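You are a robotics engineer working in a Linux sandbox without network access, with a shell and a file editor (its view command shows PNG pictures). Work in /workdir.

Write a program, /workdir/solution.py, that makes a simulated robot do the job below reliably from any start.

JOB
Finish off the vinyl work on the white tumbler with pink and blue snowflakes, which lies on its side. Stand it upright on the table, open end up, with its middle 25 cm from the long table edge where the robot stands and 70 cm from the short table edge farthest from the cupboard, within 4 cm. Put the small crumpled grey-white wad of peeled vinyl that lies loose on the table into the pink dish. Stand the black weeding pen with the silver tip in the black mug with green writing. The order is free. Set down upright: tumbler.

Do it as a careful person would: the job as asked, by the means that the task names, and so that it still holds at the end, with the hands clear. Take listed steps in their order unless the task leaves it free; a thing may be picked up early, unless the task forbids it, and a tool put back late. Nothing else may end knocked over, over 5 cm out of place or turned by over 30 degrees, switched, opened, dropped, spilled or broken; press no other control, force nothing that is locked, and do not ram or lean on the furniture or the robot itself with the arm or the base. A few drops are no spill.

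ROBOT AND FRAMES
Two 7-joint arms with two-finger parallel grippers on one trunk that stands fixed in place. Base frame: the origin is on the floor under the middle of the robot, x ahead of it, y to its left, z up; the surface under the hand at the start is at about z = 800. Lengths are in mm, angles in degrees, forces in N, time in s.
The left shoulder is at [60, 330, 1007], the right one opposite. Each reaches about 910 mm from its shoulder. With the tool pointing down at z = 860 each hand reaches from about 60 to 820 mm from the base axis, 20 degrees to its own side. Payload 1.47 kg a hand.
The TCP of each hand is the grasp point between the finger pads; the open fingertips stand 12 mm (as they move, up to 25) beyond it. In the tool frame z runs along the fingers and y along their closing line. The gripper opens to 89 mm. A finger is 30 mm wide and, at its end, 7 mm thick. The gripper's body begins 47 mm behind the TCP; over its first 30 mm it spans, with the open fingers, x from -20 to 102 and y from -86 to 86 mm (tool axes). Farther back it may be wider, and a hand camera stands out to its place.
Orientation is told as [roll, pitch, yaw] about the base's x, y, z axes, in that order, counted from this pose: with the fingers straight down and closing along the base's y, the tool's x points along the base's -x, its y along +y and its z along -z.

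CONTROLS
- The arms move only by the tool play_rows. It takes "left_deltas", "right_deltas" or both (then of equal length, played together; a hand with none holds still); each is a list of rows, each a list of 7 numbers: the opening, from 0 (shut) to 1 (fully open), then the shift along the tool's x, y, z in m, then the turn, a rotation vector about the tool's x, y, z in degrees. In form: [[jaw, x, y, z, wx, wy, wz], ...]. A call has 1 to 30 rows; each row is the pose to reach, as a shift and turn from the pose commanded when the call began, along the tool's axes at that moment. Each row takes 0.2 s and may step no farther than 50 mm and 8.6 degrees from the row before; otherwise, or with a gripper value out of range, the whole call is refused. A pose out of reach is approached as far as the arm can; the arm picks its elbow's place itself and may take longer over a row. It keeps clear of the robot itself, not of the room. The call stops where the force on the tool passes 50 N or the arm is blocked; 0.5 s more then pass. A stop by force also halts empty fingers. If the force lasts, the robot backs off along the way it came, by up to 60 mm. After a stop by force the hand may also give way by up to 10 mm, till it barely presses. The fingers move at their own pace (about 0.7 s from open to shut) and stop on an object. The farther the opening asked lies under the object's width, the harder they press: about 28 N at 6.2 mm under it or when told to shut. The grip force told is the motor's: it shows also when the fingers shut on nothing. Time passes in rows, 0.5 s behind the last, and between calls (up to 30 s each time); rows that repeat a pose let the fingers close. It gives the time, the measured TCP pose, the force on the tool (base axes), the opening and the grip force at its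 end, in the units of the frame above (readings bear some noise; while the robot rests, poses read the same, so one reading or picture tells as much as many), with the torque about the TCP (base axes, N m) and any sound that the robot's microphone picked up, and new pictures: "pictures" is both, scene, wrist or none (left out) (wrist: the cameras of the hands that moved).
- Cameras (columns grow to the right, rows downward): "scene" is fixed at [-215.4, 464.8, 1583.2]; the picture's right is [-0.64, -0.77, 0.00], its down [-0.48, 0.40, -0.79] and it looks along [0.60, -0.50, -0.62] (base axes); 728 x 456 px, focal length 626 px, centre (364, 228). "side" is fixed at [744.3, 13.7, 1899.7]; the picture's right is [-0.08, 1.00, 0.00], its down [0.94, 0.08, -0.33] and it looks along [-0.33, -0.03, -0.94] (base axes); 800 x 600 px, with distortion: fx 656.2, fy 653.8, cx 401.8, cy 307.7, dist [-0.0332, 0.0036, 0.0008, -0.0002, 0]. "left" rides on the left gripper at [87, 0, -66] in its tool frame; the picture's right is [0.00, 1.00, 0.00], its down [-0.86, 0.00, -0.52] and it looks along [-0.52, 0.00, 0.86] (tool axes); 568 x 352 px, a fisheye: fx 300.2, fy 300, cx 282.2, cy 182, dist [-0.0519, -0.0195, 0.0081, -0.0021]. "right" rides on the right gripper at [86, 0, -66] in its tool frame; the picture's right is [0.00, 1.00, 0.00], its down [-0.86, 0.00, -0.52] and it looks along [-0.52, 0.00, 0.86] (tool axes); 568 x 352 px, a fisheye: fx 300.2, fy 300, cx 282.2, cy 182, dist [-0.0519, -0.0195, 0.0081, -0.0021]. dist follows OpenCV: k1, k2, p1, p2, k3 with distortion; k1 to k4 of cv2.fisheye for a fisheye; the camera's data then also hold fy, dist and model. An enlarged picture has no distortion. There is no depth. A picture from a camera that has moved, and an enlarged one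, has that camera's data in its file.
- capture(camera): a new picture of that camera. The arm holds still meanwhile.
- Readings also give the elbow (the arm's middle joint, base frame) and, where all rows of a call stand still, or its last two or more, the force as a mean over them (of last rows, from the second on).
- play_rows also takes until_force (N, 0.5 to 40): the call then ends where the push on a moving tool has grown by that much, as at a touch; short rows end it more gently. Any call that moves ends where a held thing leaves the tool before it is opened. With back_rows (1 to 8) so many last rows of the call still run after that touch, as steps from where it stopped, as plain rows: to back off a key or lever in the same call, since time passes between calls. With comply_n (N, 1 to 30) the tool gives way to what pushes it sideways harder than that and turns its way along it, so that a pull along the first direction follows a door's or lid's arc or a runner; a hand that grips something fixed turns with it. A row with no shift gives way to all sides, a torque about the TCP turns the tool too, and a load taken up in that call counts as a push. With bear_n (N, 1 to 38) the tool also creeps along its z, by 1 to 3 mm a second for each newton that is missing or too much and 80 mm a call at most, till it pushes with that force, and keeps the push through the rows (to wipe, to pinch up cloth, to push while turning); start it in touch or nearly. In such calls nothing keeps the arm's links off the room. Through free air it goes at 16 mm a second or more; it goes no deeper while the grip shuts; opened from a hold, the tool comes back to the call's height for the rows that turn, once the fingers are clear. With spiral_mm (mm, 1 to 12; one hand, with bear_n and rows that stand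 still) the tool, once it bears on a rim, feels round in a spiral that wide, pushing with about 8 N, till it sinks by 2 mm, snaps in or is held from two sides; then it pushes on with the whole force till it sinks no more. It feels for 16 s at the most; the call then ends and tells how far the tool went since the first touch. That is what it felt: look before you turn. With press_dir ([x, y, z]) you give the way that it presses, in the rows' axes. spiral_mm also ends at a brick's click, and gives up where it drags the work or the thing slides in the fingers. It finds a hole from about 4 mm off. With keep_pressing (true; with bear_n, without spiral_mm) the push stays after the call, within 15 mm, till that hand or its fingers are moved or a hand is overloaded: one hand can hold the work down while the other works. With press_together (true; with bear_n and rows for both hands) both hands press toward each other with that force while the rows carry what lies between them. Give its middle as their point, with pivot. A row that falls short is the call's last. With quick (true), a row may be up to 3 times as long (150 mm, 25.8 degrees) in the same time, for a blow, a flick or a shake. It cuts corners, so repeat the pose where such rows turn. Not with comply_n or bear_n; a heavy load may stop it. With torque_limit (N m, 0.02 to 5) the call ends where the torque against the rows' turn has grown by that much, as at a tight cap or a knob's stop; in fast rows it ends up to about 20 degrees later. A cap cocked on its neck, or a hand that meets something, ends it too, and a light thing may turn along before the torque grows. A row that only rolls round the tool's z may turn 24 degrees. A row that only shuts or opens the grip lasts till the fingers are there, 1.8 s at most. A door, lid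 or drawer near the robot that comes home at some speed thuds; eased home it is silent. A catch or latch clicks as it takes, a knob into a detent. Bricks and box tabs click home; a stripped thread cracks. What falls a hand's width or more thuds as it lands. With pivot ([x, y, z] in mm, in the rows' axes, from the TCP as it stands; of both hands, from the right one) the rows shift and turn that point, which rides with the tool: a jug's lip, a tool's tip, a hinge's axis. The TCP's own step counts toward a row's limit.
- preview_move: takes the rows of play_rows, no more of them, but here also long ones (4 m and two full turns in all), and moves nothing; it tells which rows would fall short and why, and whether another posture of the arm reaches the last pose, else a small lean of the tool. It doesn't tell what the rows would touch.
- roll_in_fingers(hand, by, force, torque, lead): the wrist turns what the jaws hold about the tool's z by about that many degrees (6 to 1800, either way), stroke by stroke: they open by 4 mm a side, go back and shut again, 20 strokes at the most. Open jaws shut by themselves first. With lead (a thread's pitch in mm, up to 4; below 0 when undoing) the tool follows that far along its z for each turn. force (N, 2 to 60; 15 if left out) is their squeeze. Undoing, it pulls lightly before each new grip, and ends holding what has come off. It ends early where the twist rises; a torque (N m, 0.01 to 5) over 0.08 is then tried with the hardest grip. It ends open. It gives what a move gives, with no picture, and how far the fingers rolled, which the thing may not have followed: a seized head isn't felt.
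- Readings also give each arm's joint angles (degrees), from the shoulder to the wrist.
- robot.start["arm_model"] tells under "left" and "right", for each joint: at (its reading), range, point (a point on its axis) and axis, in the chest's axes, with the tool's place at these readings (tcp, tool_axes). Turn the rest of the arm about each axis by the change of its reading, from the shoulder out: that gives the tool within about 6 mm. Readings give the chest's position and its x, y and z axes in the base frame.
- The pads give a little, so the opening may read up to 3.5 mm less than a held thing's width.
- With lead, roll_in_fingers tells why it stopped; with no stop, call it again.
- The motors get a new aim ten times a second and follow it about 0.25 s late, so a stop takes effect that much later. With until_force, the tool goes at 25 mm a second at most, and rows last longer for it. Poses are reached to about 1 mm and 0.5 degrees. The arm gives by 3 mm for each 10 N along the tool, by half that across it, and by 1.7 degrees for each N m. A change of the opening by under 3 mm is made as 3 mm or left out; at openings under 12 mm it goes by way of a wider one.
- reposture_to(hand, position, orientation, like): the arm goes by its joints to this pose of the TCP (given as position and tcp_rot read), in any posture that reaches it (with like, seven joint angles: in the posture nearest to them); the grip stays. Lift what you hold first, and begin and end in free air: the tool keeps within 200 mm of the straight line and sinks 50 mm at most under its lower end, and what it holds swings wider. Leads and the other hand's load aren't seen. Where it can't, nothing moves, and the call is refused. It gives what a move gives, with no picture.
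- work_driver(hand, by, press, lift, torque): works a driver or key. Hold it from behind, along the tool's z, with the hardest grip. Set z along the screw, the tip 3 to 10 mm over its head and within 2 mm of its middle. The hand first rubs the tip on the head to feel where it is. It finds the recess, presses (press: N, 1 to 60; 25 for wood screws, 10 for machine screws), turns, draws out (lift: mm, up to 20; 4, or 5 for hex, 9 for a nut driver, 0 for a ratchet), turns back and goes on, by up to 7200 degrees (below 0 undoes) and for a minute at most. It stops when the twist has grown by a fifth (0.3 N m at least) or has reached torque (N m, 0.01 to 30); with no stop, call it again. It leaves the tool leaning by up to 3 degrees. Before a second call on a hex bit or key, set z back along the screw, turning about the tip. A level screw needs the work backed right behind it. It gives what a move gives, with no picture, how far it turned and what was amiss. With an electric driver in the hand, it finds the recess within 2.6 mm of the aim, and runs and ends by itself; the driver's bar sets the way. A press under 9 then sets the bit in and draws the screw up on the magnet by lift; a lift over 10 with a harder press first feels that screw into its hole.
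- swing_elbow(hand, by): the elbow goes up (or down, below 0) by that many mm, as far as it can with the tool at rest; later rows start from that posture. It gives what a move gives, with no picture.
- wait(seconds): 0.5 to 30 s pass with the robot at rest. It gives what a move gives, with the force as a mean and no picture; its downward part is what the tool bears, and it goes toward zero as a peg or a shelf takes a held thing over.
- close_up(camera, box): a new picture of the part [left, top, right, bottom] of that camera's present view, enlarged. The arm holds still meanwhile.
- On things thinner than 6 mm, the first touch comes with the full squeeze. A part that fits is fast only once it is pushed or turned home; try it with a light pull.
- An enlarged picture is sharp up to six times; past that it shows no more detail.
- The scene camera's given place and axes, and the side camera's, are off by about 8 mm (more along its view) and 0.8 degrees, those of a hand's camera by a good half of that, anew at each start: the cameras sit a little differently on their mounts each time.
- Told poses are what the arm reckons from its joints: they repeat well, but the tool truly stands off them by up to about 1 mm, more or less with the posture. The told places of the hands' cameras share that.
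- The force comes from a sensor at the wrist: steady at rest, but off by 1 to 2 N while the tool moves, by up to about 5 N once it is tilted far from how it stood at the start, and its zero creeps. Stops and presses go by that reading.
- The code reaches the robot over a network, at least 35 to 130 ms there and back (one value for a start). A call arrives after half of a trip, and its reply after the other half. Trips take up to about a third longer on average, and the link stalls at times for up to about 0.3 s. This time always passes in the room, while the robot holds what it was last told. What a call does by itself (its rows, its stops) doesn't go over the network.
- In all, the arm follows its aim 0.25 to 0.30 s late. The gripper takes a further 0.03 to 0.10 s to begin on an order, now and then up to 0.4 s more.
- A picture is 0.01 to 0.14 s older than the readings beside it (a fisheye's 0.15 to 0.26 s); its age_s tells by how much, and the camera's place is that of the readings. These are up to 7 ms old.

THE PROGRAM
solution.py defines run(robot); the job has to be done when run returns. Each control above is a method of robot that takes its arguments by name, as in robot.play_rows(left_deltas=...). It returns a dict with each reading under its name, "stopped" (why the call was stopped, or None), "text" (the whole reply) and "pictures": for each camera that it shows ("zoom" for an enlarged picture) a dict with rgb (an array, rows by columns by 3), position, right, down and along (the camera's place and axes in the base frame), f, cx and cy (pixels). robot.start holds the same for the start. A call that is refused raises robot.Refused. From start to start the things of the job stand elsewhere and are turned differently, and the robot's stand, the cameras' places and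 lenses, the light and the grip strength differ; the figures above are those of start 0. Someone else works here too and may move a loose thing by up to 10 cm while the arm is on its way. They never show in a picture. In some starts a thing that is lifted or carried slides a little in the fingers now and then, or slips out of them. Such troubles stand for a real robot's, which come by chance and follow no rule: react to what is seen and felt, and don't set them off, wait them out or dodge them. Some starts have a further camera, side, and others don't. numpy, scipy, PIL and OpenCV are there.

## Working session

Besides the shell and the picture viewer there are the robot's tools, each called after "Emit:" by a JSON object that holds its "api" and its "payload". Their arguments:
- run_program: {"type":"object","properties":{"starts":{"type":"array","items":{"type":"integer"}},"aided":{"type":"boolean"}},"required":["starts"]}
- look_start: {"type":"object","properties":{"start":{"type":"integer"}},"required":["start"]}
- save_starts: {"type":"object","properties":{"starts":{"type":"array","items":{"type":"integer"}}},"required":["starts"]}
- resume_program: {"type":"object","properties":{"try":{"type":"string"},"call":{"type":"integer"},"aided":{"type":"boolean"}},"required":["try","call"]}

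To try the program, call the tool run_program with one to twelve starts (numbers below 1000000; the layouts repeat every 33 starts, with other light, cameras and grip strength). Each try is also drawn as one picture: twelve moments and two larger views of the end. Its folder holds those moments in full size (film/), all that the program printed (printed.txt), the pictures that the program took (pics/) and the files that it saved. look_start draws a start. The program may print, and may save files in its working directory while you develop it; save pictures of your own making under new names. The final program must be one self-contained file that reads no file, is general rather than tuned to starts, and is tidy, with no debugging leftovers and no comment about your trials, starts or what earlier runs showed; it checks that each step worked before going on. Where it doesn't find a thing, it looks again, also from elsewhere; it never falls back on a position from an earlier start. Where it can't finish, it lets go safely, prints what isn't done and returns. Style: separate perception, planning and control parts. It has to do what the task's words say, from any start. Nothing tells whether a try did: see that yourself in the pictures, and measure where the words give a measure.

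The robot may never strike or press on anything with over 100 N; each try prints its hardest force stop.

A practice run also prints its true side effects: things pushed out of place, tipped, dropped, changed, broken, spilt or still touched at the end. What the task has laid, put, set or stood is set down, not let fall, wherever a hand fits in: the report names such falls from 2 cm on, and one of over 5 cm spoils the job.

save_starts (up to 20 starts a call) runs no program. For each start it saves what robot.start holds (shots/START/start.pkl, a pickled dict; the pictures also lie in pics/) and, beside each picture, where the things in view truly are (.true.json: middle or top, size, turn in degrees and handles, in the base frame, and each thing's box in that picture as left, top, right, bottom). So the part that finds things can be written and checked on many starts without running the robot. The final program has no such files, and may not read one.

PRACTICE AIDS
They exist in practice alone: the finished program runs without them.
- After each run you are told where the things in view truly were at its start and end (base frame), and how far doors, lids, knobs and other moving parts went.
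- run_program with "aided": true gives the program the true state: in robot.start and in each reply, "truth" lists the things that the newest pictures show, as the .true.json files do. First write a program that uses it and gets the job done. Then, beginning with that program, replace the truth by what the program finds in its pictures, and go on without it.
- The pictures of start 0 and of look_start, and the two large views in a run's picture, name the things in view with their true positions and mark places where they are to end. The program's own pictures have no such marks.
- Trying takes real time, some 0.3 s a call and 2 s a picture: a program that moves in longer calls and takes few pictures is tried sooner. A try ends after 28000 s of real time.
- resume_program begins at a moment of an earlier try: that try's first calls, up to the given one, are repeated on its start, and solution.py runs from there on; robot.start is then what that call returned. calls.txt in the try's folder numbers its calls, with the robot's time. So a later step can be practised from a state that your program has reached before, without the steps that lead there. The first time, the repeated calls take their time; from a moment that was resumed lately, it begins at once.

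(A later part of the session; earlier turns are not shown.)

```bash
cd /workdir && cat src/22_find.py src/23_rods.py
```

```text
def ring_kernel(grid, inner, outer):
    size = int(outer / grid.step)
    radius = np.hypot(*(np.indices((2 * size + 1,) * 2) - size)) * grid.step
    kernel = np.float32((radius >= inner) & (radius <= outer))
    return kernel / kernel.sum()


def kernel_mean(values, seen, kernel, least=0.5):
    """Mean under a kernel over the seen cells; NaN where less than `least` of it is seen."""
    def spread(image):
        return cv2.filter2D(np.float32(image), -1, kernel, borderType=cv2.BORDER_CONSTANT)
    share = spread(seen)
    return np.where(share > least, spread(values * seen) / (share + 1e-6), np.nan)


def peaks(score, grid, z, least, apart, count):
    """The places of the highest peaks of a map, with their heights."""
    score, found = np.nan_to_num(score, nan=-1.0).astype(np.float32), []
    while len(found) < count and score.max() > least:
        cell = best_cell(score)
        found.append((float(score.max()), grid.place(cell, z)))
        cv2.circle(score, (int(cell[1]), int(cell[0])), int(apart / grid.step), -1.0, -1)
    return found


def find_dish(views, grid, scene):
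    z = scene.table_z

    def pale_pink(view):
        colour, seen = view.map(grid, z + DISH_HEIGHT)
        red = redness(colour)
        return (ramp(red, 0.07, 0.17) * ramp(red, 0.55, 0.4) * ramp(blueness(colour), -0.03, 0.03)
                * ramp(lightness(colour), 0.25, 0.45)), seen
    pink, seen = pooled(views, grid, z + DISH_HEIGHT, pale_pink)

    def ring(inner, outer):
        return kernel_mean(pink, seen, ring_kernel(grid, DISH_RADIUS + inner, DISH_RADIUS + outer))
    score = (ring(-54.0, -2.0) + ring(-6.0, 0.0) - ring(0.0, 6.0) - ring(3.0, 16.0)) / 2
    find_dish.info = [round(s,2) for s,_ in peaks(score, grid, z, 0.0, 100.0, 2)]
    found = peaks(score, grid, z, 0.45, 100.0, 1)
    return Dish(found[0][1]) if found else None


def roughness(colour, step):
    """How fast the lightness changes, per mm."""
    rows, columns = np.gradient(blur(np.log(lightness(colour)), max(0.6 / step, 0.5)), step)
    return np.hypot(rows, columns)


def speckle(image, step, width):
    """How fast an image changes in the direction in which it changes least, per mm."""
    rows, columns = np.gradient(image, step)
    a, b, c = (blur(product, width / step) for product in (rows ** 2, columns ** 2, rows * columns))
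    strongest = (a + b) / 2 + np.hypot((a - b) / 2, c)
    return np.sqrt(np.maximum(a + b - 1.15 * strongest, 0.0))


def dish_contents(view, dish):
    """The pink and the grey wads that lie in the dish."""
    grid = Grid.around(dish.centre, DISH_RADIUS, 0.5)
    z = dish.centre[2] + DISH_FLOOR + WAD_HEIGHT / 2
    colour, seen = view.map(grid, z)
    seen &= level_distances(grid.points(z), dish.centre) < DISH_RADIUS - 10.0
    if not seen.any():
        return [], []
    red = redness(blur(colour, 1.5))
    red /= max(np.percentile(red[seen], 75), 0.1)
    crumpled = ramp(blur(roughness(colour, grid.step), 1.5 / grid.step), 0.03, 0.06)
    kernel = ring_kernel(grid, 0.0, 7.0)
    scores = [kernel_mean(crumpled * tinted, seen, kernel) for tinted in (red > 1.2, red < 0.45)]
    dish_contents.info=[[round(s,2) for s, centre in peaks(score, grid, z, 0.0, 16.0, 2)] for score in scores]
    return [[Wad(centre) for _, centre in peaks(score, grid, z, 0.3, 16.0, 3)] for score in scores]


def mug_evidence(views, centres):
    """How well each place shows a black wall, a light inside and light stone around."""
    sums, weights = np.zeros((3, len(centres))), np.zeros((3, len(centres)))
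    angles = np.arange(-60.0, 61.0, 30.0)
    for view in views:
        dark = blur(darkness(view.colour), 1.0)
        toward = view.position - (centres + MUG_HEIGHT / 2 * UP)
        slant = np.hypot(toward[:, 0], toward[:, 1]) / np.linalg.norm(toward, axis=1)
        facing = np.degrees(np.arctan2(toward[:, 1], toward[:, 0]))[:, None]
        wall = np.concatenate([MUG_RADIUS * heading(facing + angles) + height * UP
                               for height in (15.0, 45.0, 72.0)], axis=1)
        inside = np.concatenate([radius * heading(facing + np.arange(0.0, 360.0, 45.0))
                                 for radius in (15.0, 35.0)], axis=1) + MUG_HEIGHT * UP
        around = (MUG_RADIUS + 14.0) * heading(facing + np.arange(-90.0, 91.0, 30.0))
        nearness = 1.0 / np.maximum(view.pixel_size(centres), 1.0) ** 2
        for k, (points, weight) in enumerate(((wall, nearness * ramp(slant, 0.25, 0.5)),
                                              (inside, nearness), (around, nearness))):
            values, seen = view.sample(centres[:, None] + points, dark)
            sums[k] += (values * seen).mean(axis=1) * weight
            weights[k] += seen.mean(axis=1) * weight
    wall, inside, around = sums / (weights + 1e-9)
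    return np.where(weights.min(axis=0) > 0.05, wall * (1.0 - inside) * (1.0 - 0.7 * around), 0.0)


def lip_strength(views, centres):
    """How clearly a thin bright ring of the mug's size shows around each centre."""
    ring = heading(np.arange(0.0, 360.0, 7.5))
    total, count = 0.0, 0.0
    for view in views:
        size = float(view.pixel_size(centres.mean(axis=0)))
        light = blur(np.log(lightness(view.colour)), max(0.5, 0.7 / size))
        gap = max(1.2, 0.8 * size)
        (inner, _), (lip, seen), (outer, _) = (
            view.sample(centres[:, None] + (MUG_RADIUS + offset * gap) * ring, light)
            for offset in (-3.5, -1.0, 1.0))
        contrast = np.tanh((lip - outer) / 0.25) + np.tanh((lip - inner) / 0.15)
        weight = seen / max(size, 0.7) ** 2
        total = total + (contrast / 2 * weight).sum(axis=1)
        count = count + weight.sum(axis=1)
    return total / (count + 1.0)


def fit_rim(views, guess):
    """The mug's place near a guess, by its rim, and how sharply the rim shows."""
    centres = Grid.around(guess, 16.0, 1.0).points(guess[2]).reshape(-1, 3)
    strength = lip_strength(views, centres + MUG_HEIGHT * UP)
    return centres[np.argmax(strength)], strength.max()


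def find_handle(views, centre, scene):
    """The bearing at which all views show something black beside the mug."""
    angles = np.arange(-180.0, 180.0, 4.0)
    bow = np.array([[56.0, 73.0], [65.0, 70.0], [70.0, 60.0], [70.0, 48.0], [68.0, 36.0]])
    points = centre + heading(angles)[:, None] * bow[:, :1] + bow[:, 1:] * UP
    total, count = np.zeros(len(angles)), np.zeros(len(angles))
    for view in views:
        values, seen = view.sample(points, darkness(view.colour))
        seen &= scene.inside_table(view.behind(points, scene.table_z)) > 3.0
        toward = unit((view.position - centre) * [1, 1, 0])
        slant = level_distance(view.position, centre) / (view.position[2] - centre[2])
        beside = (np.abs(np.cross(toward, heading(angles))[:, 2]) > 0.75) | (slant < 0.2)
        weight = seen * beside[:, None] / max(float(view.pixel_size(centre)), 0.7) ** 2
        total += (values * weight).sum(axis=1)
        count += weight.sum(axis=1)
    score = ndimage.gaussian_filter1d(total / (count + 0.1), 1.0, mode="wrap")
    best = angles[np.argmax(score)]
    rival = score[np.abs(wrap(angles - best)) > 25.0].max()
    find_handle.info = (round(score.max(),2), round(rival,2), best)
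    return float(best) if score.max() > max(0.5, rival + 0.2) else None


def find_mug(views, grid, scene):
    z = scene.table_z
    coarse = grid.at_step(8.0)
    score = mug_evidence(views, coarse.points(z).reshape(-1, 3)).reshape(coarse.shape)
    score *= scene.inside_table(coarse.points(z)) > 15.0
    best = (0.0, None)
    find_mug.info = []
    for evidence, guess in peaks(score, coarse, z, 0.3, 60.0, 3):
        centre, rim = fit_rim(views, guess)
        find_mug.info.append((round(evidence,2), round(rim,2)))
        best = max(best, (evidence * rim, centre), key=lambda entry: entry[0])
    return Mug(best[1], find_handle(views, best[1], scene)) if best[0] > 0.16 else None


def bare_table(view, grid, z, scene, without):
    """Marks the cells that lie on the table and that no known thing hides from the view."""
    free = np.uint8(scene.inside_table(view.behind(grid.points(z), scene.table_z)) > 2.0)
    things = scene.things(without) + scene.look_alikes
    for outline in (outline for thing in things for outline in thing.outlines()):
        cells = grid.cell(view.behind(outline, z))[:, ::-1]
        cv2.fillConvexPoly(free, cv2.convexHull(np.int32(np.clip(cells, -2e4, 2e4))), 0)
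    return free > 0


def find_wad(views, grid, scene, expected=False):
    """The likeliest small crumpled grey thing on bare table; less will do where it is expected."""
    z = scene.table_z + WAD_HEIGHT / 2 - 1.0
    core, patch = ring_kernel(grid, 0.0, WAD_RADIUS + 0.5), ring_kernel(grid, 0.0, 4.5)
    around = np.round(19.0 / grid.step * heading(np.arange(0.0, 360.0, 22.5))[:, :2]).astype(int)
    lit = scene.dish is None or level_distances(grid.points(z), scene.dish.centre) > DISH_RADIUS + 4.0

    def crumpled(view):
        colour, seen = view.map(grid, z)
        seen &= bare_table(view, grid, z, scene, "wad")
        size = np.maximum(view.pixel_size(grid.points(z)), 0.8)
        rough = np.minimum(roughness(colour, grid.step) * size, 0.2)
        smooth = blur(colour, 2.0 / grid.step)
        foreign = np.maximum(ramp(saturation(smooth), 0.2, 0.35),
                             ramp(lightness(smooth), 0.3, 0.2) * lit)
        patches = np.nan_to_num(kernel_mean(rough + 0.1 * foreign, seen, patch))
        score = (kernel_mean(rough * (1.0 - foreign), seen, core, 0.7)
                 - np.max([np.roll(patches, shift, (0, 1)) for shift in around], axis=0))
        return score, np.isfinite(score)
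    score, seen = pooled(views, grid, z, crumpled)
    score *= seen & in_reach(grid.points(z)) & lit
    found = peaks(score, grid, z, 0.025 if grid.step >= 1.0 else 0.03 if expected else 0.045, 30.0, 1)
    find_wad.info = [round(s,3) for s,_ in peaks(score, grid, z, 0.0, 30.0, 2)]
    return Wad(found[0][1] + UP) if found else None


def parallax_rise(first, first_place, second, second_place):
    """How far over their level a thing stands that two views put at these places."""
    def slope(view, place):
        return (place - view.position)[:2] / (view.position - place)[2]
    spread = slope(second, second_place) - slope(first, first_place)
    return float((second_place - first_place)[:2] @ spread / (spread @ spread + 1e-3))


def find_wad_under_rim(view, scene):
    """The wad in the shade beside the dish's foot."""
    z, centre = scene.table_z + WAD_HEIGHT / 2, scene.dish.centre
    grid = Grid.around(centre, DISH_RADIUS + 30.0, 0.5)
    colour, seen = view.map(grid, z)
    seen &= bare_table(view, grid, z, scene, "wad")
    crumpled = speckle(blur(np.log(lightness(colour) + 0.1), 1.2), grid.step, 2.0)
    score = kernel_mean(np.minimum(crumpled, 0.1), seen, ring_kernel(grid, 0.0, WAD_RADIUS), 0.6)
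    score *= level_distances(grid.points(z), centre) < DISH_RADIUS + 12.0
    found = peaks(score, grid, z, 0.03, 30.0, 1)
    find_wad_under_rim.info = peaks(score, grid, z, 0.0, 30.0, 1)
    return Wad(found[0][1]) if found else None


def match_shape(values, seen, grid, z, shape, angles):
    """The best place of a level shape, as (likeness, contrast, centre, angle).

    `shape(along, across)` gives the expected values and the weight of each cell.
    """
    size = int(shape.reach / grid.step)
    offsets = np.moveaxis(np.indices((2 * size + 1,) * 2) - size, 0, -1) * grid.step
    seen = np.float32(seen)
    values = np.float32(values) * seen

    def spread(image, kernel):
        return cv2.filter2D(image, -1, np.float32(kernel), borderType=cv2.BORDER_CONSTANT)
    best = (0.0, 0.0, None, None)
    for angle in angles:
        model, weight = shape(offsets @ heading(angle)[:2], offsets @ heading(angle + 90.0)[:2])
        weight = weight / weight.sum()
        share = spread(seen, weight) + 1e-6
        mean, model_mean = spread(values, weight) / share, spread(seen, weight * model) / share
        both = spread(values, weight * model) / share - mean * model_mean
        variance = spread(values ** 2, weight) / share - mean ** 2
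        model_variance = np.maximum(spread(seen, weight * model ** 2) / share - model_mean ** 2, 1e-3)
        likeness = both / np.sqrt((np.abs(variance) + 0.005) * model_variance) * ramp(share, 0.4, 0.7)
        cell = tuple(best_cell(likeness))
        if likeness[cell] > best[0]:
            best = (float(likeness[cell]), float(both[cell] / model_variance[cell]),
                    grid.place(cell, z), float(angle))
    return best


def pen_shape(along, across):
    """The pen's darkness from above, with the tip toward negative `along`."""
    from_tip, across = along + PEN_LENGTH / 2, np.abs(across)
    radius = np.interp(from_tip, [-1, 0, 12, PEN_CONE, 126, 128, PEN_LENGTH - 1, PEN_LENGTH + 1],
                       [-2, 1.2, 4.2, PEN_RADIUS, PEN_RADIUS, 4, 4, -2])
    shade = np.interp(from_tip, [PEN_CONE - 1, PEN_CONE + 1], [0.45, 1.0])
    clip = (from_tip > 85.0) & (from_tip < 127.0) & (across > PEN_RADIUS) & (across < 11.0)
    weight = (across < 16.0) & (np.abs(along) < PEN_LENGTH / 2 + 16.0) & ~clip
    return shade * ramp(across, radius + 1.0, radius - 1.0), weight * (1.0 + 2.0 * (np.abs(along) > 42.0))


pen_shape.reach = PEN_LENGTH / 2 + 18.0


def find_pen(views, grid, scene):
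    z = scene.table_z + PEN_RADIUS

    def blackness_map(grid):
        def blackness(view):
            colour, seen = view.map(grid, z)
            return (np.clip(-np.log(colour.max(axis=-1)), 0.0, 1.4),
                    seen & bare_table(view, grid, z, scene, "pen"))
        return (*pooled(views, grid, z, blackness), grid, z)
    find_pen.info=(0,0,0,0)
    _, _, centre, angle = match_shape(*blackness_map(grid.at_step(2.0)), pen_shape, range(0, 180, 5))
    if centre is None:
        return None
    fine, turns = blackness_map(Grid.around(centre, 105.0, 1.0)), angle + np.arange(-4.0, 4.1, 1.0)
    fits = [match_shape(*fine, pen_shape, turns + flip) for flip in (0.0, 180.0)]
    likeness, contrast, centre, angle = max(fits, key=lambda fit: fit[0])
    if likeness < 0.72 or contrast < 0.5:
        return None
    pen = Rod(centre - PEN_LENGTH / 2 * heading(angle), heading(angle), PEN_LENGTH, PEN_RADIUS)

    def blackness_along(start, end):
        line = pen.at(np.arange(start, end))
        cells = fine[2].cell([line + aside * heading(angle + 90.0) for aside in (-3.0, 0.0, 3.0)])
        return ndimage.map_coordinates(fine[0], np.moveaxis(cells, -1, 0), order=1).max(axis=0)
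    barrel = np.percentile(blackness_along(PEN_CONE + 6.0, PEN_LENGTH - 12.0), 15)
    beyond = max(blackness_along(start, start + 8.0).mean() for start in (-16.0, PEN_LENGTH + 10.0))
    find_pen.info = (likeness, min(f[0] for f in fits), contrast, barrel-beyond)
    return pen if barrel - beyond > 0.6 else None


def tumbler_shape(along, across):
    inside = ramp(np.abs(across), 36.0, 26.0) * ramp(np.abs(along), 110.0, 95.0)
    return inside, 1.0 * ((np.abs(across) < 70.0) & (np.abs(along) < 135.0))


tumbler_shape.reach = 150.0


def snowflakes(colour, step):
    """High where small pink and blue-green marks lie on white; low on mere outlines."""
    white = ramp(lightness(colour), 0.55, 0.8) * ramp(saturation(colour), 0.16, 0.08)
    near_white = ramp(blur(white, 4.0 / step), 0.05, 0.25) * ramp(lightness(colour), 0.35, 0.55)
    marks = speckle(blur(redness(colour), 1.6 / step), step, 5.0)
    return ramp(marks, 0.0015, 0.006) * blur(near_white, 3.0 / step)


def edge_strength(view, points, normals):
    """Mean sharpness, along the last axis, of the picture's edges across an outline."""
    size = float(view.pixel_size(points.reshape(-1, 3).mean(axis=0)))
    image, gap = blur(np.log(view.colour), max(0.5, 0.6 / size)), max(1.0, 0.8 * size)
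    inner, seen = view.sample(points - gap * normals, image)
    outer, _ = view.sample(points + gap * normals, image)
    step = np.tanh(np.abs(lightness(inner - outer)) / 0.12)
    return np.where(seen, step, 0.2).mean(axis=-1) / max(size, 0.8) ** 2


def flank_points(view, centres, axis):
    """Points on the two lines along which the view grazes a tumbler, and their normals."""
    toward = view.position - centres
    toward -= (toward @ axis)[:, None] * axis
    distance = np.linalg.norm(toward, axis=-1, keepdims=True)
    toward, share = toward / distance, np.minimum(TUMBLER_RADIUS / distance, 0.95)
    sideways = np.sqrt(1.0 - share ** 2) * np.cross(axis, toward)
    along = np.linspace(-85.0, 85.0, 24)[:, None] * axis
    normals = np.stack([share * toward + sideways, share * toward - sideways], 1)[:, :, None]
    return centres[:, None, None] + TUMBLER_RADIUS * normals + along, normals


def fit_lying_tumbler(views, centre, angle):
    """Moves a guess onto the tumbler's flanks and then between its ends."""
    for turns, shifts in ((np.arange(-9.0, 9.1, 1.0), np.arange(-18.0, 18.1, 1.0)),
                          (np.arange(-1.0, 1.1, 0.25), np.arange(-1.5, 1.6, 0.5))):
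        places = [centre + shifts[:, None] * heading(angle + turn + 90.0) for turn in turns]
        score = np.array([sum(edge_strength(view, *flank_points(view, centres, heading(angle + turn)))
                              .sum(axis=-1) for view in views)
                          for turn, centres in zip(turns, places)])
        turn, shift = best_cell(score)
        centre, angle = places[turn][shift], angle + turns[turn]
    fit_lying_tumbler.info = score.max() / 2 / sum(1/max(v.pixel_size(centre),.8)**2 for v in views)
    axis, arc = heading(angle), np.radians(np.linspace(-55.0, 55.0, 23))[:, None]
    arc = TUMBLER_RADIUS * (np.cos(arc) * UP + np.sin(arc) * heading(angle + 90.0))
    shifts = np.arange(-30.0, 30.1, 1.0)
    ends = [centre + (shifts[:, None, None] + sign * TUMBLER_WRAP / 2) * axis + arc for sign in (-1, 1)]
    score = sum(ndimage.gaussian_filter1d(edge_strength(view, end, axis), 1.0)
                for view in views for end in ends)
    return centre + shifts[np.argmax(score)] * axis, axis


def find_lying_tumbler(views, grid, scene):
    """The tumbler where it lies, with either end as its foot."""
    z, grid = scene.table_z + 1.6 * TUMBLER_RADIUS, grid.at_step(2.0)

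    def pattern(view):
        colour, seen = view.map(grid, z)
        return snowflakes(colour, grid.step), seen
    values, seen = pooled(views, grid, z, pattern)
    likeness, contrast, centre, angle = match_shape(
        values, seen & (scene.inside_table(grid.points(z)) > 0.0), grid, z, tumbler_shape,
        range(0, 180, 4))
    find_lying_tumbler.info = (likeness, contrast, centre, angle, values)
    if likeness < 0.55 or contrast < 0.25:
        return None
    centre = at_height(centre, scene.table_z + TUMBLER_RADIUS)
    near = sorted((view for view in views if view.sample(centre[None])[1][0]),
                  key=lambda view: view.pixel_size(centre))[:4]
    centre, axis = fit_lying_tumbler(near or views, centre, angle)
    return Rod(centre - TUMBLER_WRAP / 2 * axis, axis, TUMBLER_WRAP, TUMBLER_RADIUS)


def find_standing_tumbler(views, grid, scene):
    """The tumbler where it stands with its dark mouth up."""
    z, grid = scene.table_z + TUMBLER_LENGTH, grid.at_step(2.0)

    def dark(view):
        colour, seen = view.map(grid, z)
        return ramp(lightness(colour), 0.7, 0.45), seen & bare_table(view, grid, z, scene, "tumbler")
    values, seen = pooled(views, grid, z, dark)
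    score = (kernel_mean(values, seen, ring_kernel(grid, 0.0, TUMBLER_RADIUS - 5.0), 0.8)
             - kernel_mean(values, seen, ring_kernel(grid, TUMBLER_RADIUS, TUMBLER_RADIUS + 10.0)))
    found = peaks(score, grid, z, 0.6, 100.0, 1)
    find_standing_tumbler.info = np.nanmax(score)
    if not found:
        return None
    return Rod(at_height(found[0][1], scene.table_z), UP, TUMBLER_LENGTH, TUMBLER_RADIUS)


def foot_is_open(view, tumbler):
    """Whether a view of the foot shows the dark inside (True), the bottom (False) or neither."""
    toward = unit(view.position - tumbler.foot)
    if toward @ tumbler.axis > -0.45:
        return None
    middle = tumbler.at(5.0)
    colour, seen = view.sample(np.vstack([hoops(middle, tumbler.axis, r) for r in (6, 12, 16, 20)]))
    low, high = np.percentile(lightness(colour), [20, 85])
    foot_is_open.info = (low, high)
    if seen.mean() < 0.8 or np.median(saturation(colour)) > 0.35:
        return None
    if low < 0.24:
        return True
    return False if low > 0.32 and high < 1.6 * low else None
```

```bash
cd /workdir && cat src/24_clutter.py src/25_checks.py src/30_arm.py src/31_room.py
```

```text
class Clutter:
    """How high the other things on the table may reach.

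    A place in the air is free once the views see plain table through it.
    """

    LEVELS = (0.0, 15.0, 30.0, 45.0, 60.0, 80.0, 105.0, 135.0, 165.0, 195.0, 225.0)
    TALLEST = 250.0

    def __init__(self, views, scene):
        self.grid, self.table_z = Grid(SURVEY_LOW, SURVEY_HIGH, 6.0), scene.table_z
        fine = Grid(SURVEY_LOW, SURVEY_HIGH, 2.0)
        plain = [self.plain_table(view, fine, scene) for view in views]
        self.heights = np.full(self.grid.shape, self.TALLEST)
        open_above = np.ones(self.grid.shape, bool)
        for level in self.LEVELS[::-1]:
            points = self.grid.points(scene.table_z + level)
            free, blocked = np.zeros(self.grid.shape), np.zeros(self.grid.shape)
            for view, verdicts in zip(views, plain):
                cells = np.moveaxis(fine.cell(view.behind(points, scene.table_z)), -1, 0)
                verdict = ndimage.map_coordinates(verdicts, cells, order=0)
                free += verdict > 0
                blocked += verdict < 0
            seen_through = (free >= 2) | ((free == 1) & (blocked <= 2))
            open_above &= ~ndimage.binary_opening((free == 0) & (blocked >= 2), np.ones((5, 5)))
            self.heights[seen_through & open_above] = level
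        points = self.grid.points(scene.table_z)
        self.heights[scene.inside_table(points) < 12.0] = 0.0
        for thing in scene.things():
            beneath = np.min([thing.distance(points + rise * UP) for rise in (5.0, 30.0)], axis=0)
            self.heights[ndimage.binary_fill_holes(beneath < 22.0)] = 0.0
        self.heights = ndimage.grey_opening(self.heights, size=(3, 3))
        rises = np.arange(0.0, 400.0, self.grid.step)
        self.gaps = ndimage.distance_transform_edt(
            rises >= self.heights[..., None], sampling=self.grid.step)

    @staticmethod
    def plain_table(view, grid, scene):
        """A map with 1 where the view shows plain table, -1 where else it shows, 0 elsewhere."""
        colour, seen = view.map(grid, scene.table_z)
        points = grid.points(scene.table_z)
        seen &= (scene.inside_table(points) > 6.0) & (view.pixel_size(points) < 3.0)
        smooth = blur(colour, 1.0)
        plain = ((roughness(smooth, grid.step) < 0.016) & (saturation(smooth) < 0.12)
                 & (lightness(smooth) > 0.5))
        plain = cv2.morphologyEx(np.uint8(plain & seen), cv2.MORPH_OPEN, disc(5))
        _, labels, stats, _ = cv2.connectedComponentsWithStats(plain, connectivity=4)
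        plain = (plain > 0) & (stats[labels, cv2.CC_STAT_AREA] * grid.step ** 2 > 12000.0)
        foreign = cv2.erode(np.uint8(bare_table(view, grid, scene.table_z, scene, None)), disc(8))
        return np.where(plain, 1, -foreign.astype(np.int8)) * seen

    def surrounds(self, point):
        """Whether much of what is around a point is not bare table."""
        radius = level_distances(self.grid.points(self.table_z), point)
        return (self.heights[(radius > 22.0) & (radius < 45.0)] > 0.0).mean() > 0.35

    def distance(self, points):
        cells = np.c_[self.grid.cell(points), (points[:, 2] - self.table_z) / self.grid.step]
        return ndimage.map_coordinates(self.gaps, cells.T, order=1, mode="nearest")
def facing_wall(tumbler, view):
    """Points of the tumbler's wall that the view sees squarely."""
    toward = view.position - tumbler.foot
    toward = unit(toward - (toward @ tumbler.axis) * tumbler.axis)
    ring = heading(np.arange(-45.0, 46.0, 5.0))[:, :2] @ [toward, np.cross(tumbler.axis, toward)]
    along = tumbler.at(np.arange(20.0, tumbler.length - 10.0, 3.0))
    points = (along[:, None] + tumbler.radius * ring).reshape(-1, 3)
    return points[view.sample(points)[1]]


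def shows_print(view, tumbler):
    points = facing_wall(tumbler, view)
    return len(points) > 100 and redness(view.sample(points)[0]).std() > 0.07


def print_likeness(first, points, second, places):
    """How alike the print is at `points` in one view and at each set of `places` in another."""
    def read(view, where):
        size = float(np.median(view.pixel_size(np.reshape(where, (-1, 3))[::17])))
        values, seen = view.sample(where, blur(redness(view.colour), max(0.6, 1.6 / size)))
        return np.clip(values, -0.3, 0.3), seen
    wanted, _ = read(first, points)
    values, seen = read(second, places)
    share = seen / (seen.sum(axis=-1, keepdims=True) + 1e-6)
    wanted, values = (v - (v * share).sum(axis=-1, keepdims=True) for v in (wanted, values))
    spreads = [(v ** 2 * share).sum(axis=-1) + 1e-4 for v in (wanted, values)]
    likeness = (wanted * values * share).sum(axis=-1) / np.sqrt(spreads[0] * spreads[1])
    return likeness * ramp(seen.mean(axis=-1), 0.2, 0.4)


def tumbler_is_unmoved(before, now, tumbler):
    points = facing_wall(tumbler, now)
    points = points[before.sample(points)[1]]
    if len(points) < 100:
        return False
    shifts = Grid.around(np.zeros(2), 6.0, 1.5).points(0.0).reshape(-1, 1, 3)
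    return print_likeness(before, points, now, points + shifts).max() > 0.5


def after_slides(points, slides):
    """Points in a tool's frame after each slide: a turn about y and shifts along x and z."""
    turns = Rotation.from_euler("y", slides[:, :1], degrees=True).as_matrix()
    shifts = np.c_[slides[:, 1], np.zeros(len(slides)), slides[:, 2]]
    return points @ turns.transpose(0, 2, 1) + shifts[:, None]


def slide_by_print(gripped, now, held):
    """A small slide of the held tumbler since the view `gripped`, or None."""
    points = facing_wall(held.in_base(gripped.tool), gripped)[::2]
    best = np.zeros(3)
    for step in (3.0, 0.75):
        slides = best + step * np.array(list(itertools.product(range(-4, 5), repeat=3)))
        places = now.tool.to_base(after_slides(gripped.tool.to_tool(points), slides))
        likeness = print_likeness(gripped, points, now, places)
        best = slides[np.argmax(likeness - 0.004 * np.linalg.norm(slides, axis=1))]
    slide_by_print.info = (likeness.max(), best)
    return best if likeness.max() > 0.83 else None


def slide_by_mouth(view, held):
    """A slide that has brought the held tumbler's steel rim into view, or None."""
    slides = np.array(list(itertools.product(
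        np.arange(-15.0, 30.0, 1.0), np.arange(-54.0, 10.0, 1.5), np.arange(-9.0, 22.0, 1.5))))
    too_near = blur(lightness(view.colour), 1.5) < 0.07
    view.clear[cv2.dilate(np.uint8(too_near), disc(7)) > 0] = 0
    sharpness = 0.0
    for depth, radius in ((0.0, TUMBLER_RADIUS - 3.0), (2.0, TUMBLER_RADIUS)):
        ring, wider = (view.tool.to_base(after_slides(
            hoops(held.at(held.length - depth), held.axis, each), slides))
            for each in (radius, radius + 1.0))
        sharpness += edge_strength(view, ring, wider - ring)
    slide_by_mouth.info = (sharpness.max(), slides[np.argmax(sharpness)])
    return slides[np.argmax(sharpness)] if sharpness.max() > 2.0 else None


def tumbler_in_hand(gripped, now, held):
    """The held tumbler in the tool's frame after any slide since the view `gripped`."""
    slide = slide_by_print(gripped, now, held)
    if slide is None:
        slide = slide_by_mouth(now, held)
    if slide is None:
        return held
    turn, along, out = slide
    return held.in_base(Pose(np.array([along, 0.0, out]), turn_about([0, 1, 0], turn)))


def pen_end_error(view, pen):
    """How far beyond its expected place the pen's rear end shows; None where no pen shows."""
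    along = np.arange(pen.length - 60.0, pen.length + 30.0, 0.5)
    line = pen.at(along)
    aside = unit(np.cross(pen.axis, view.position - pen.at(pen.length)))
    light = np.array([np.log(lightness(view.sample(line + offset * aside)[0]))
                      for offset in (-1.5, 0.0, 1.5)]).mean(axis=0)
    steps = np.convolve(light, np.r_[np.ones(16), -np.ones(16)] / 16, "valid")
    crests = np.flatnonzero((steps > 0.55) & (steps == ndimage.maximum_filter1d(steps, 13)))
    return along[crests[-1] + 16] - pen.length if len(crests) else None


def pen_is_in_mug(view, mug):
    """Whether a view from above shows the black pen against the mug's light inside."""
    centre, _ = fit_rim([view], mug.centre)
    grid, z = Grid.around(centre, MUG_RADIUS, 0.5), centre[2] + MUG_HEIGHT
    colour, seen = view.map(grid, z)
    seen &= level_distances(grid.points(z), centre) < MUG_RADIUS - 4.0
    patches = kernel_mean(np.log(lightness(colour)), seen, ring_kernel(grid, 0.0, 1.5), 0.9)
    pen_is_in_mug.info = (np.exp(np.nanmin(patches)), np.exp(np.nanmedian(patches)))
    return bool(np.nanmin(patches) < np.nanmedian(patches) - 1.25)
# ---------------------------------------------------------------------------
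# Planning: the arm and the room
# ---------------------------------------------------------------------------

class Arm:
    """Kinematic model of one arm."""

    def __init__(self, start, side):
        model = start["arm_model"][side]
        chest = np.array(start["chest axes"], float)
        origin = np.array(start["chest position"], float)
        self.known = np.array(model["at"], float)
        self.limits = np.array(model["range"], float)
        self.points = origin + np.array(model["point"]) @ chest
        self.axes = np.array([unit(axis) for axis in np.array(model["axis"]) @ chest])
        self.tool = Pose(origin + np.array(model["tcp"]) @ chest,
                         (np.array(model["tool_axes"]) @ chest).T)
        self.shoulder = self.points[0]

    def forward(self, joints):
        """The tool's pose and each joint's point and axis."""
        turn, shift = np.eye(3), np.zeros(3)
        points, axes = np.empty((7, 3)), np.empty((7, 3))
        for k in range(7):
            points[k], axes[k] = turn @ self.points[k] + shift, turn @ self.axes[k]
            turn = turn @ turn_about(self.axes[k], joints[k] - self.known[k])
            shift = points[k] - turn @ self.points[k]
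        return Pose(turn @ self.tool.p + shift, turn @ self.tool.axes), points, axes

    def solve(self, pose, joints, rounds=8, fixed=None):
        """Joint angles for the pose, by the least change from `joints`."""
        joints = np.array(joints, float)
        for _ in range(rounds):
            now, points, axes = self.forward(joints)
            miss = np.r_[(pose.p - now.p) / 300.0, np.radians(turn_between(now.axes, pose.axes))]
            size = np.linalg.norm(miss)
            if size < 2e-3:
                return joints
            jacobian = np.vstack([np.cross(axes, now.p - points).T / 300.0, axes.T])
            if fixed is not None:
                jacobian[:, fixed] = 0.0
            miss *= min(1.0, 0.5 / size)
            joints += np.degrees(jacobian.T @ np.linalg.solve(
                jacobian @ jacobian.T + 1e-3 * np.eye(6), miss))
        return None

    def room(self, joints):
        """Degrees left to a joint limit, a folded or stretched elbow or a straight wrist."""
        return float(min((joints - self.limits[:, 0]).min(), (self.limits[:, 1] - joints).min(),
                         174.0 - joints[3], joints[3] - 26.0, joints[5] - 12.0))

    def may_reach(self, pose):
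        """A quick test that rules out what is far beyond the arm."""
        return np.linalg.norm(pose.backed(245.0).p - self.shoulder) < 725.0

    def posture(self, pose):
        """The elbow-up posture for a pose, or None where it is out of reach."""
        if not self.may_reach(pose):
            return None
        joints = np.array([0.0, -10.0, 0.0, 100.0, 0.0, 80.0, 0.0])
        joints[0] = bearing(pose.backed(245.0).p - self.shoulder) * np.sign(self.axes[0, 2])
        now, _, axes = self.forward(joints)
        joints[6] = turn_between(now.axes, pose.axes) @ axes[6]
        joints = self.solve(pose, joints, rounds=30, fixed=2)
        if joints is None:
            return None
        joints[[0, 4, 6]] = wrap(joints[[0, 4, 6]])
        return joints if self.room(joints) > 4.0 else None

    def follow(self, joints, poses):
        """Postures along a dense path, or None where the arm can't follow it."""
        postures, least = [], min(4.0, self.room(joints) - 1.0)
        joints = np.array(joints, float)
        joints[3] = max(joints[3], 30.0)  # an outstretched elbow bends the usual way
        for pose in poses:
            joints = self.solve(pose, joints)
            if joints is None or self.room(joints) < least:
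                return None
            postures.append(joints)
        return postures

    def spheres(self, joints):
        """Rows of x, y, z and radius that cover the arm, from the wrist to the shoulder."""
        _, points, _ = self.forward(joints)
        along = np.linspace(0.0, 1.0, 5)[:, None]
        forearm = points[4] + along * (points[3] - points[4])
        upper_arm = points[3] + along[1:4] * (self.shoulder - points[3])
        return np.c_[np.vstack([forearm, upper_arm]), [90.0] * 5 + [70.0] * 3]


def fingertip_reach(opening):
    """How far the fingertips stand beyond the TCP at an opening."""
    return float(np.interp(opening, [0, 13, 25, 40, 55, 71, 80, 89],
                           [24.4, 25.3, 25.1, 24.1, 22.0, 18.5, 15.7, 12.0]))


def hand_spheres(opening):
    """Rows of x, y, z and radius that cover the hand, in the tool's frame."""
    tip, pad = fingertip_reach(opening), opening / 2
    knuckle = np.array([0.0, np.interp(opening, [0, 40, 71, 89], [44, 62, 73, 78]),
                        np.interp(opening, [0, 40, 71, 89], [-44, -50, -60, -69])])
    root = np.array([0.0, pad + 8.0, tip - 42.0])
    half = [[x, pad + 3.5, tip - 3.5, 3.5] for x in (-11.5, 0.0, 11.5)]
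    half += [[x, pad + 6.5, tip - back, 6.5] for x in (-8.5, 8.5) for back in (13, 24, 35)]
    half += [[*(root + share * (knuckle - root)), 11.0] for share in (0.1, 0.55, 1.0)]
    half += [[0, 32, -67, 23], [0, 24, -100, 31], [0, 14, -135, 40]]
    middle = [[0, 0, -69, 23], [-42, 0, -101, 24], [91, 0, -82, 22], [58, 0, -108, 14],
              [0, 0, -180, 52], [0, 0, -235, 60]]
    half = np.array(half)
    return np.vstack([half, half * [1, -1, 1, 1], middle])


def placed(spheres, poses):
    """The spheres of a tool frame at each of the poses, in the base frame."""
    return np.vstack([np.c_[pose.to_base(spheres[:, :3]), spheres[:, 3]] for pose in poses])


class Room:
    """What one hand has to keep clear of."""

    WANTED = 25.0

    def __init__(self, scene, arms, idle_spheres, without=None):
        self.scene = scene
        self.things = scene.things(without)
        self.shoulders = [arm.shoulder for arm in arms.values()]
        self.idle = idle_spheres

    def gap(self, spheres):
        """Least gap to the known things, the table and the robot itself."""
        centres, radii = spheres[:, :3], spheres[:, 3]
        gaps = [thing.distance(centres) for thing in self.things]
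        gaps.append(np.where(radii > 10.0, centres[:, 2] - self.scene.table_z, 1e3))
        gaps += [wall_distance(centres, shoulder, (0.0, -300.0), (0.0, 30.0)) - 95.0
                 for shoulder in self.shoulders]
        apart = np.linalg.norm(centres[:, None] - self.idle[:, :3], axis=-1) - self.idle[:, 3]
        gaps.append(apart.min(axis=1) - 20.0)
        return float((np.min(gaps, axis=0) - radii).min())

    def cost(self, spheres, least=3.0):
        """Grows as the spheres come near anything; infinite where they touch."""
        gap = self.gap(spheres)
        if gap < least:
            return np.inf
        cost = 2.0 * max(0.0, self.WANTED - gap)
        if self.scene.clutter is not None:
            gap = (self.scene.clutter.distance(spheres[:, :3]) - spheres[:, 3]).min()
            cost += float(np.clip(self.WANTED - gap, 0.0, 100.0))
        return cost
```

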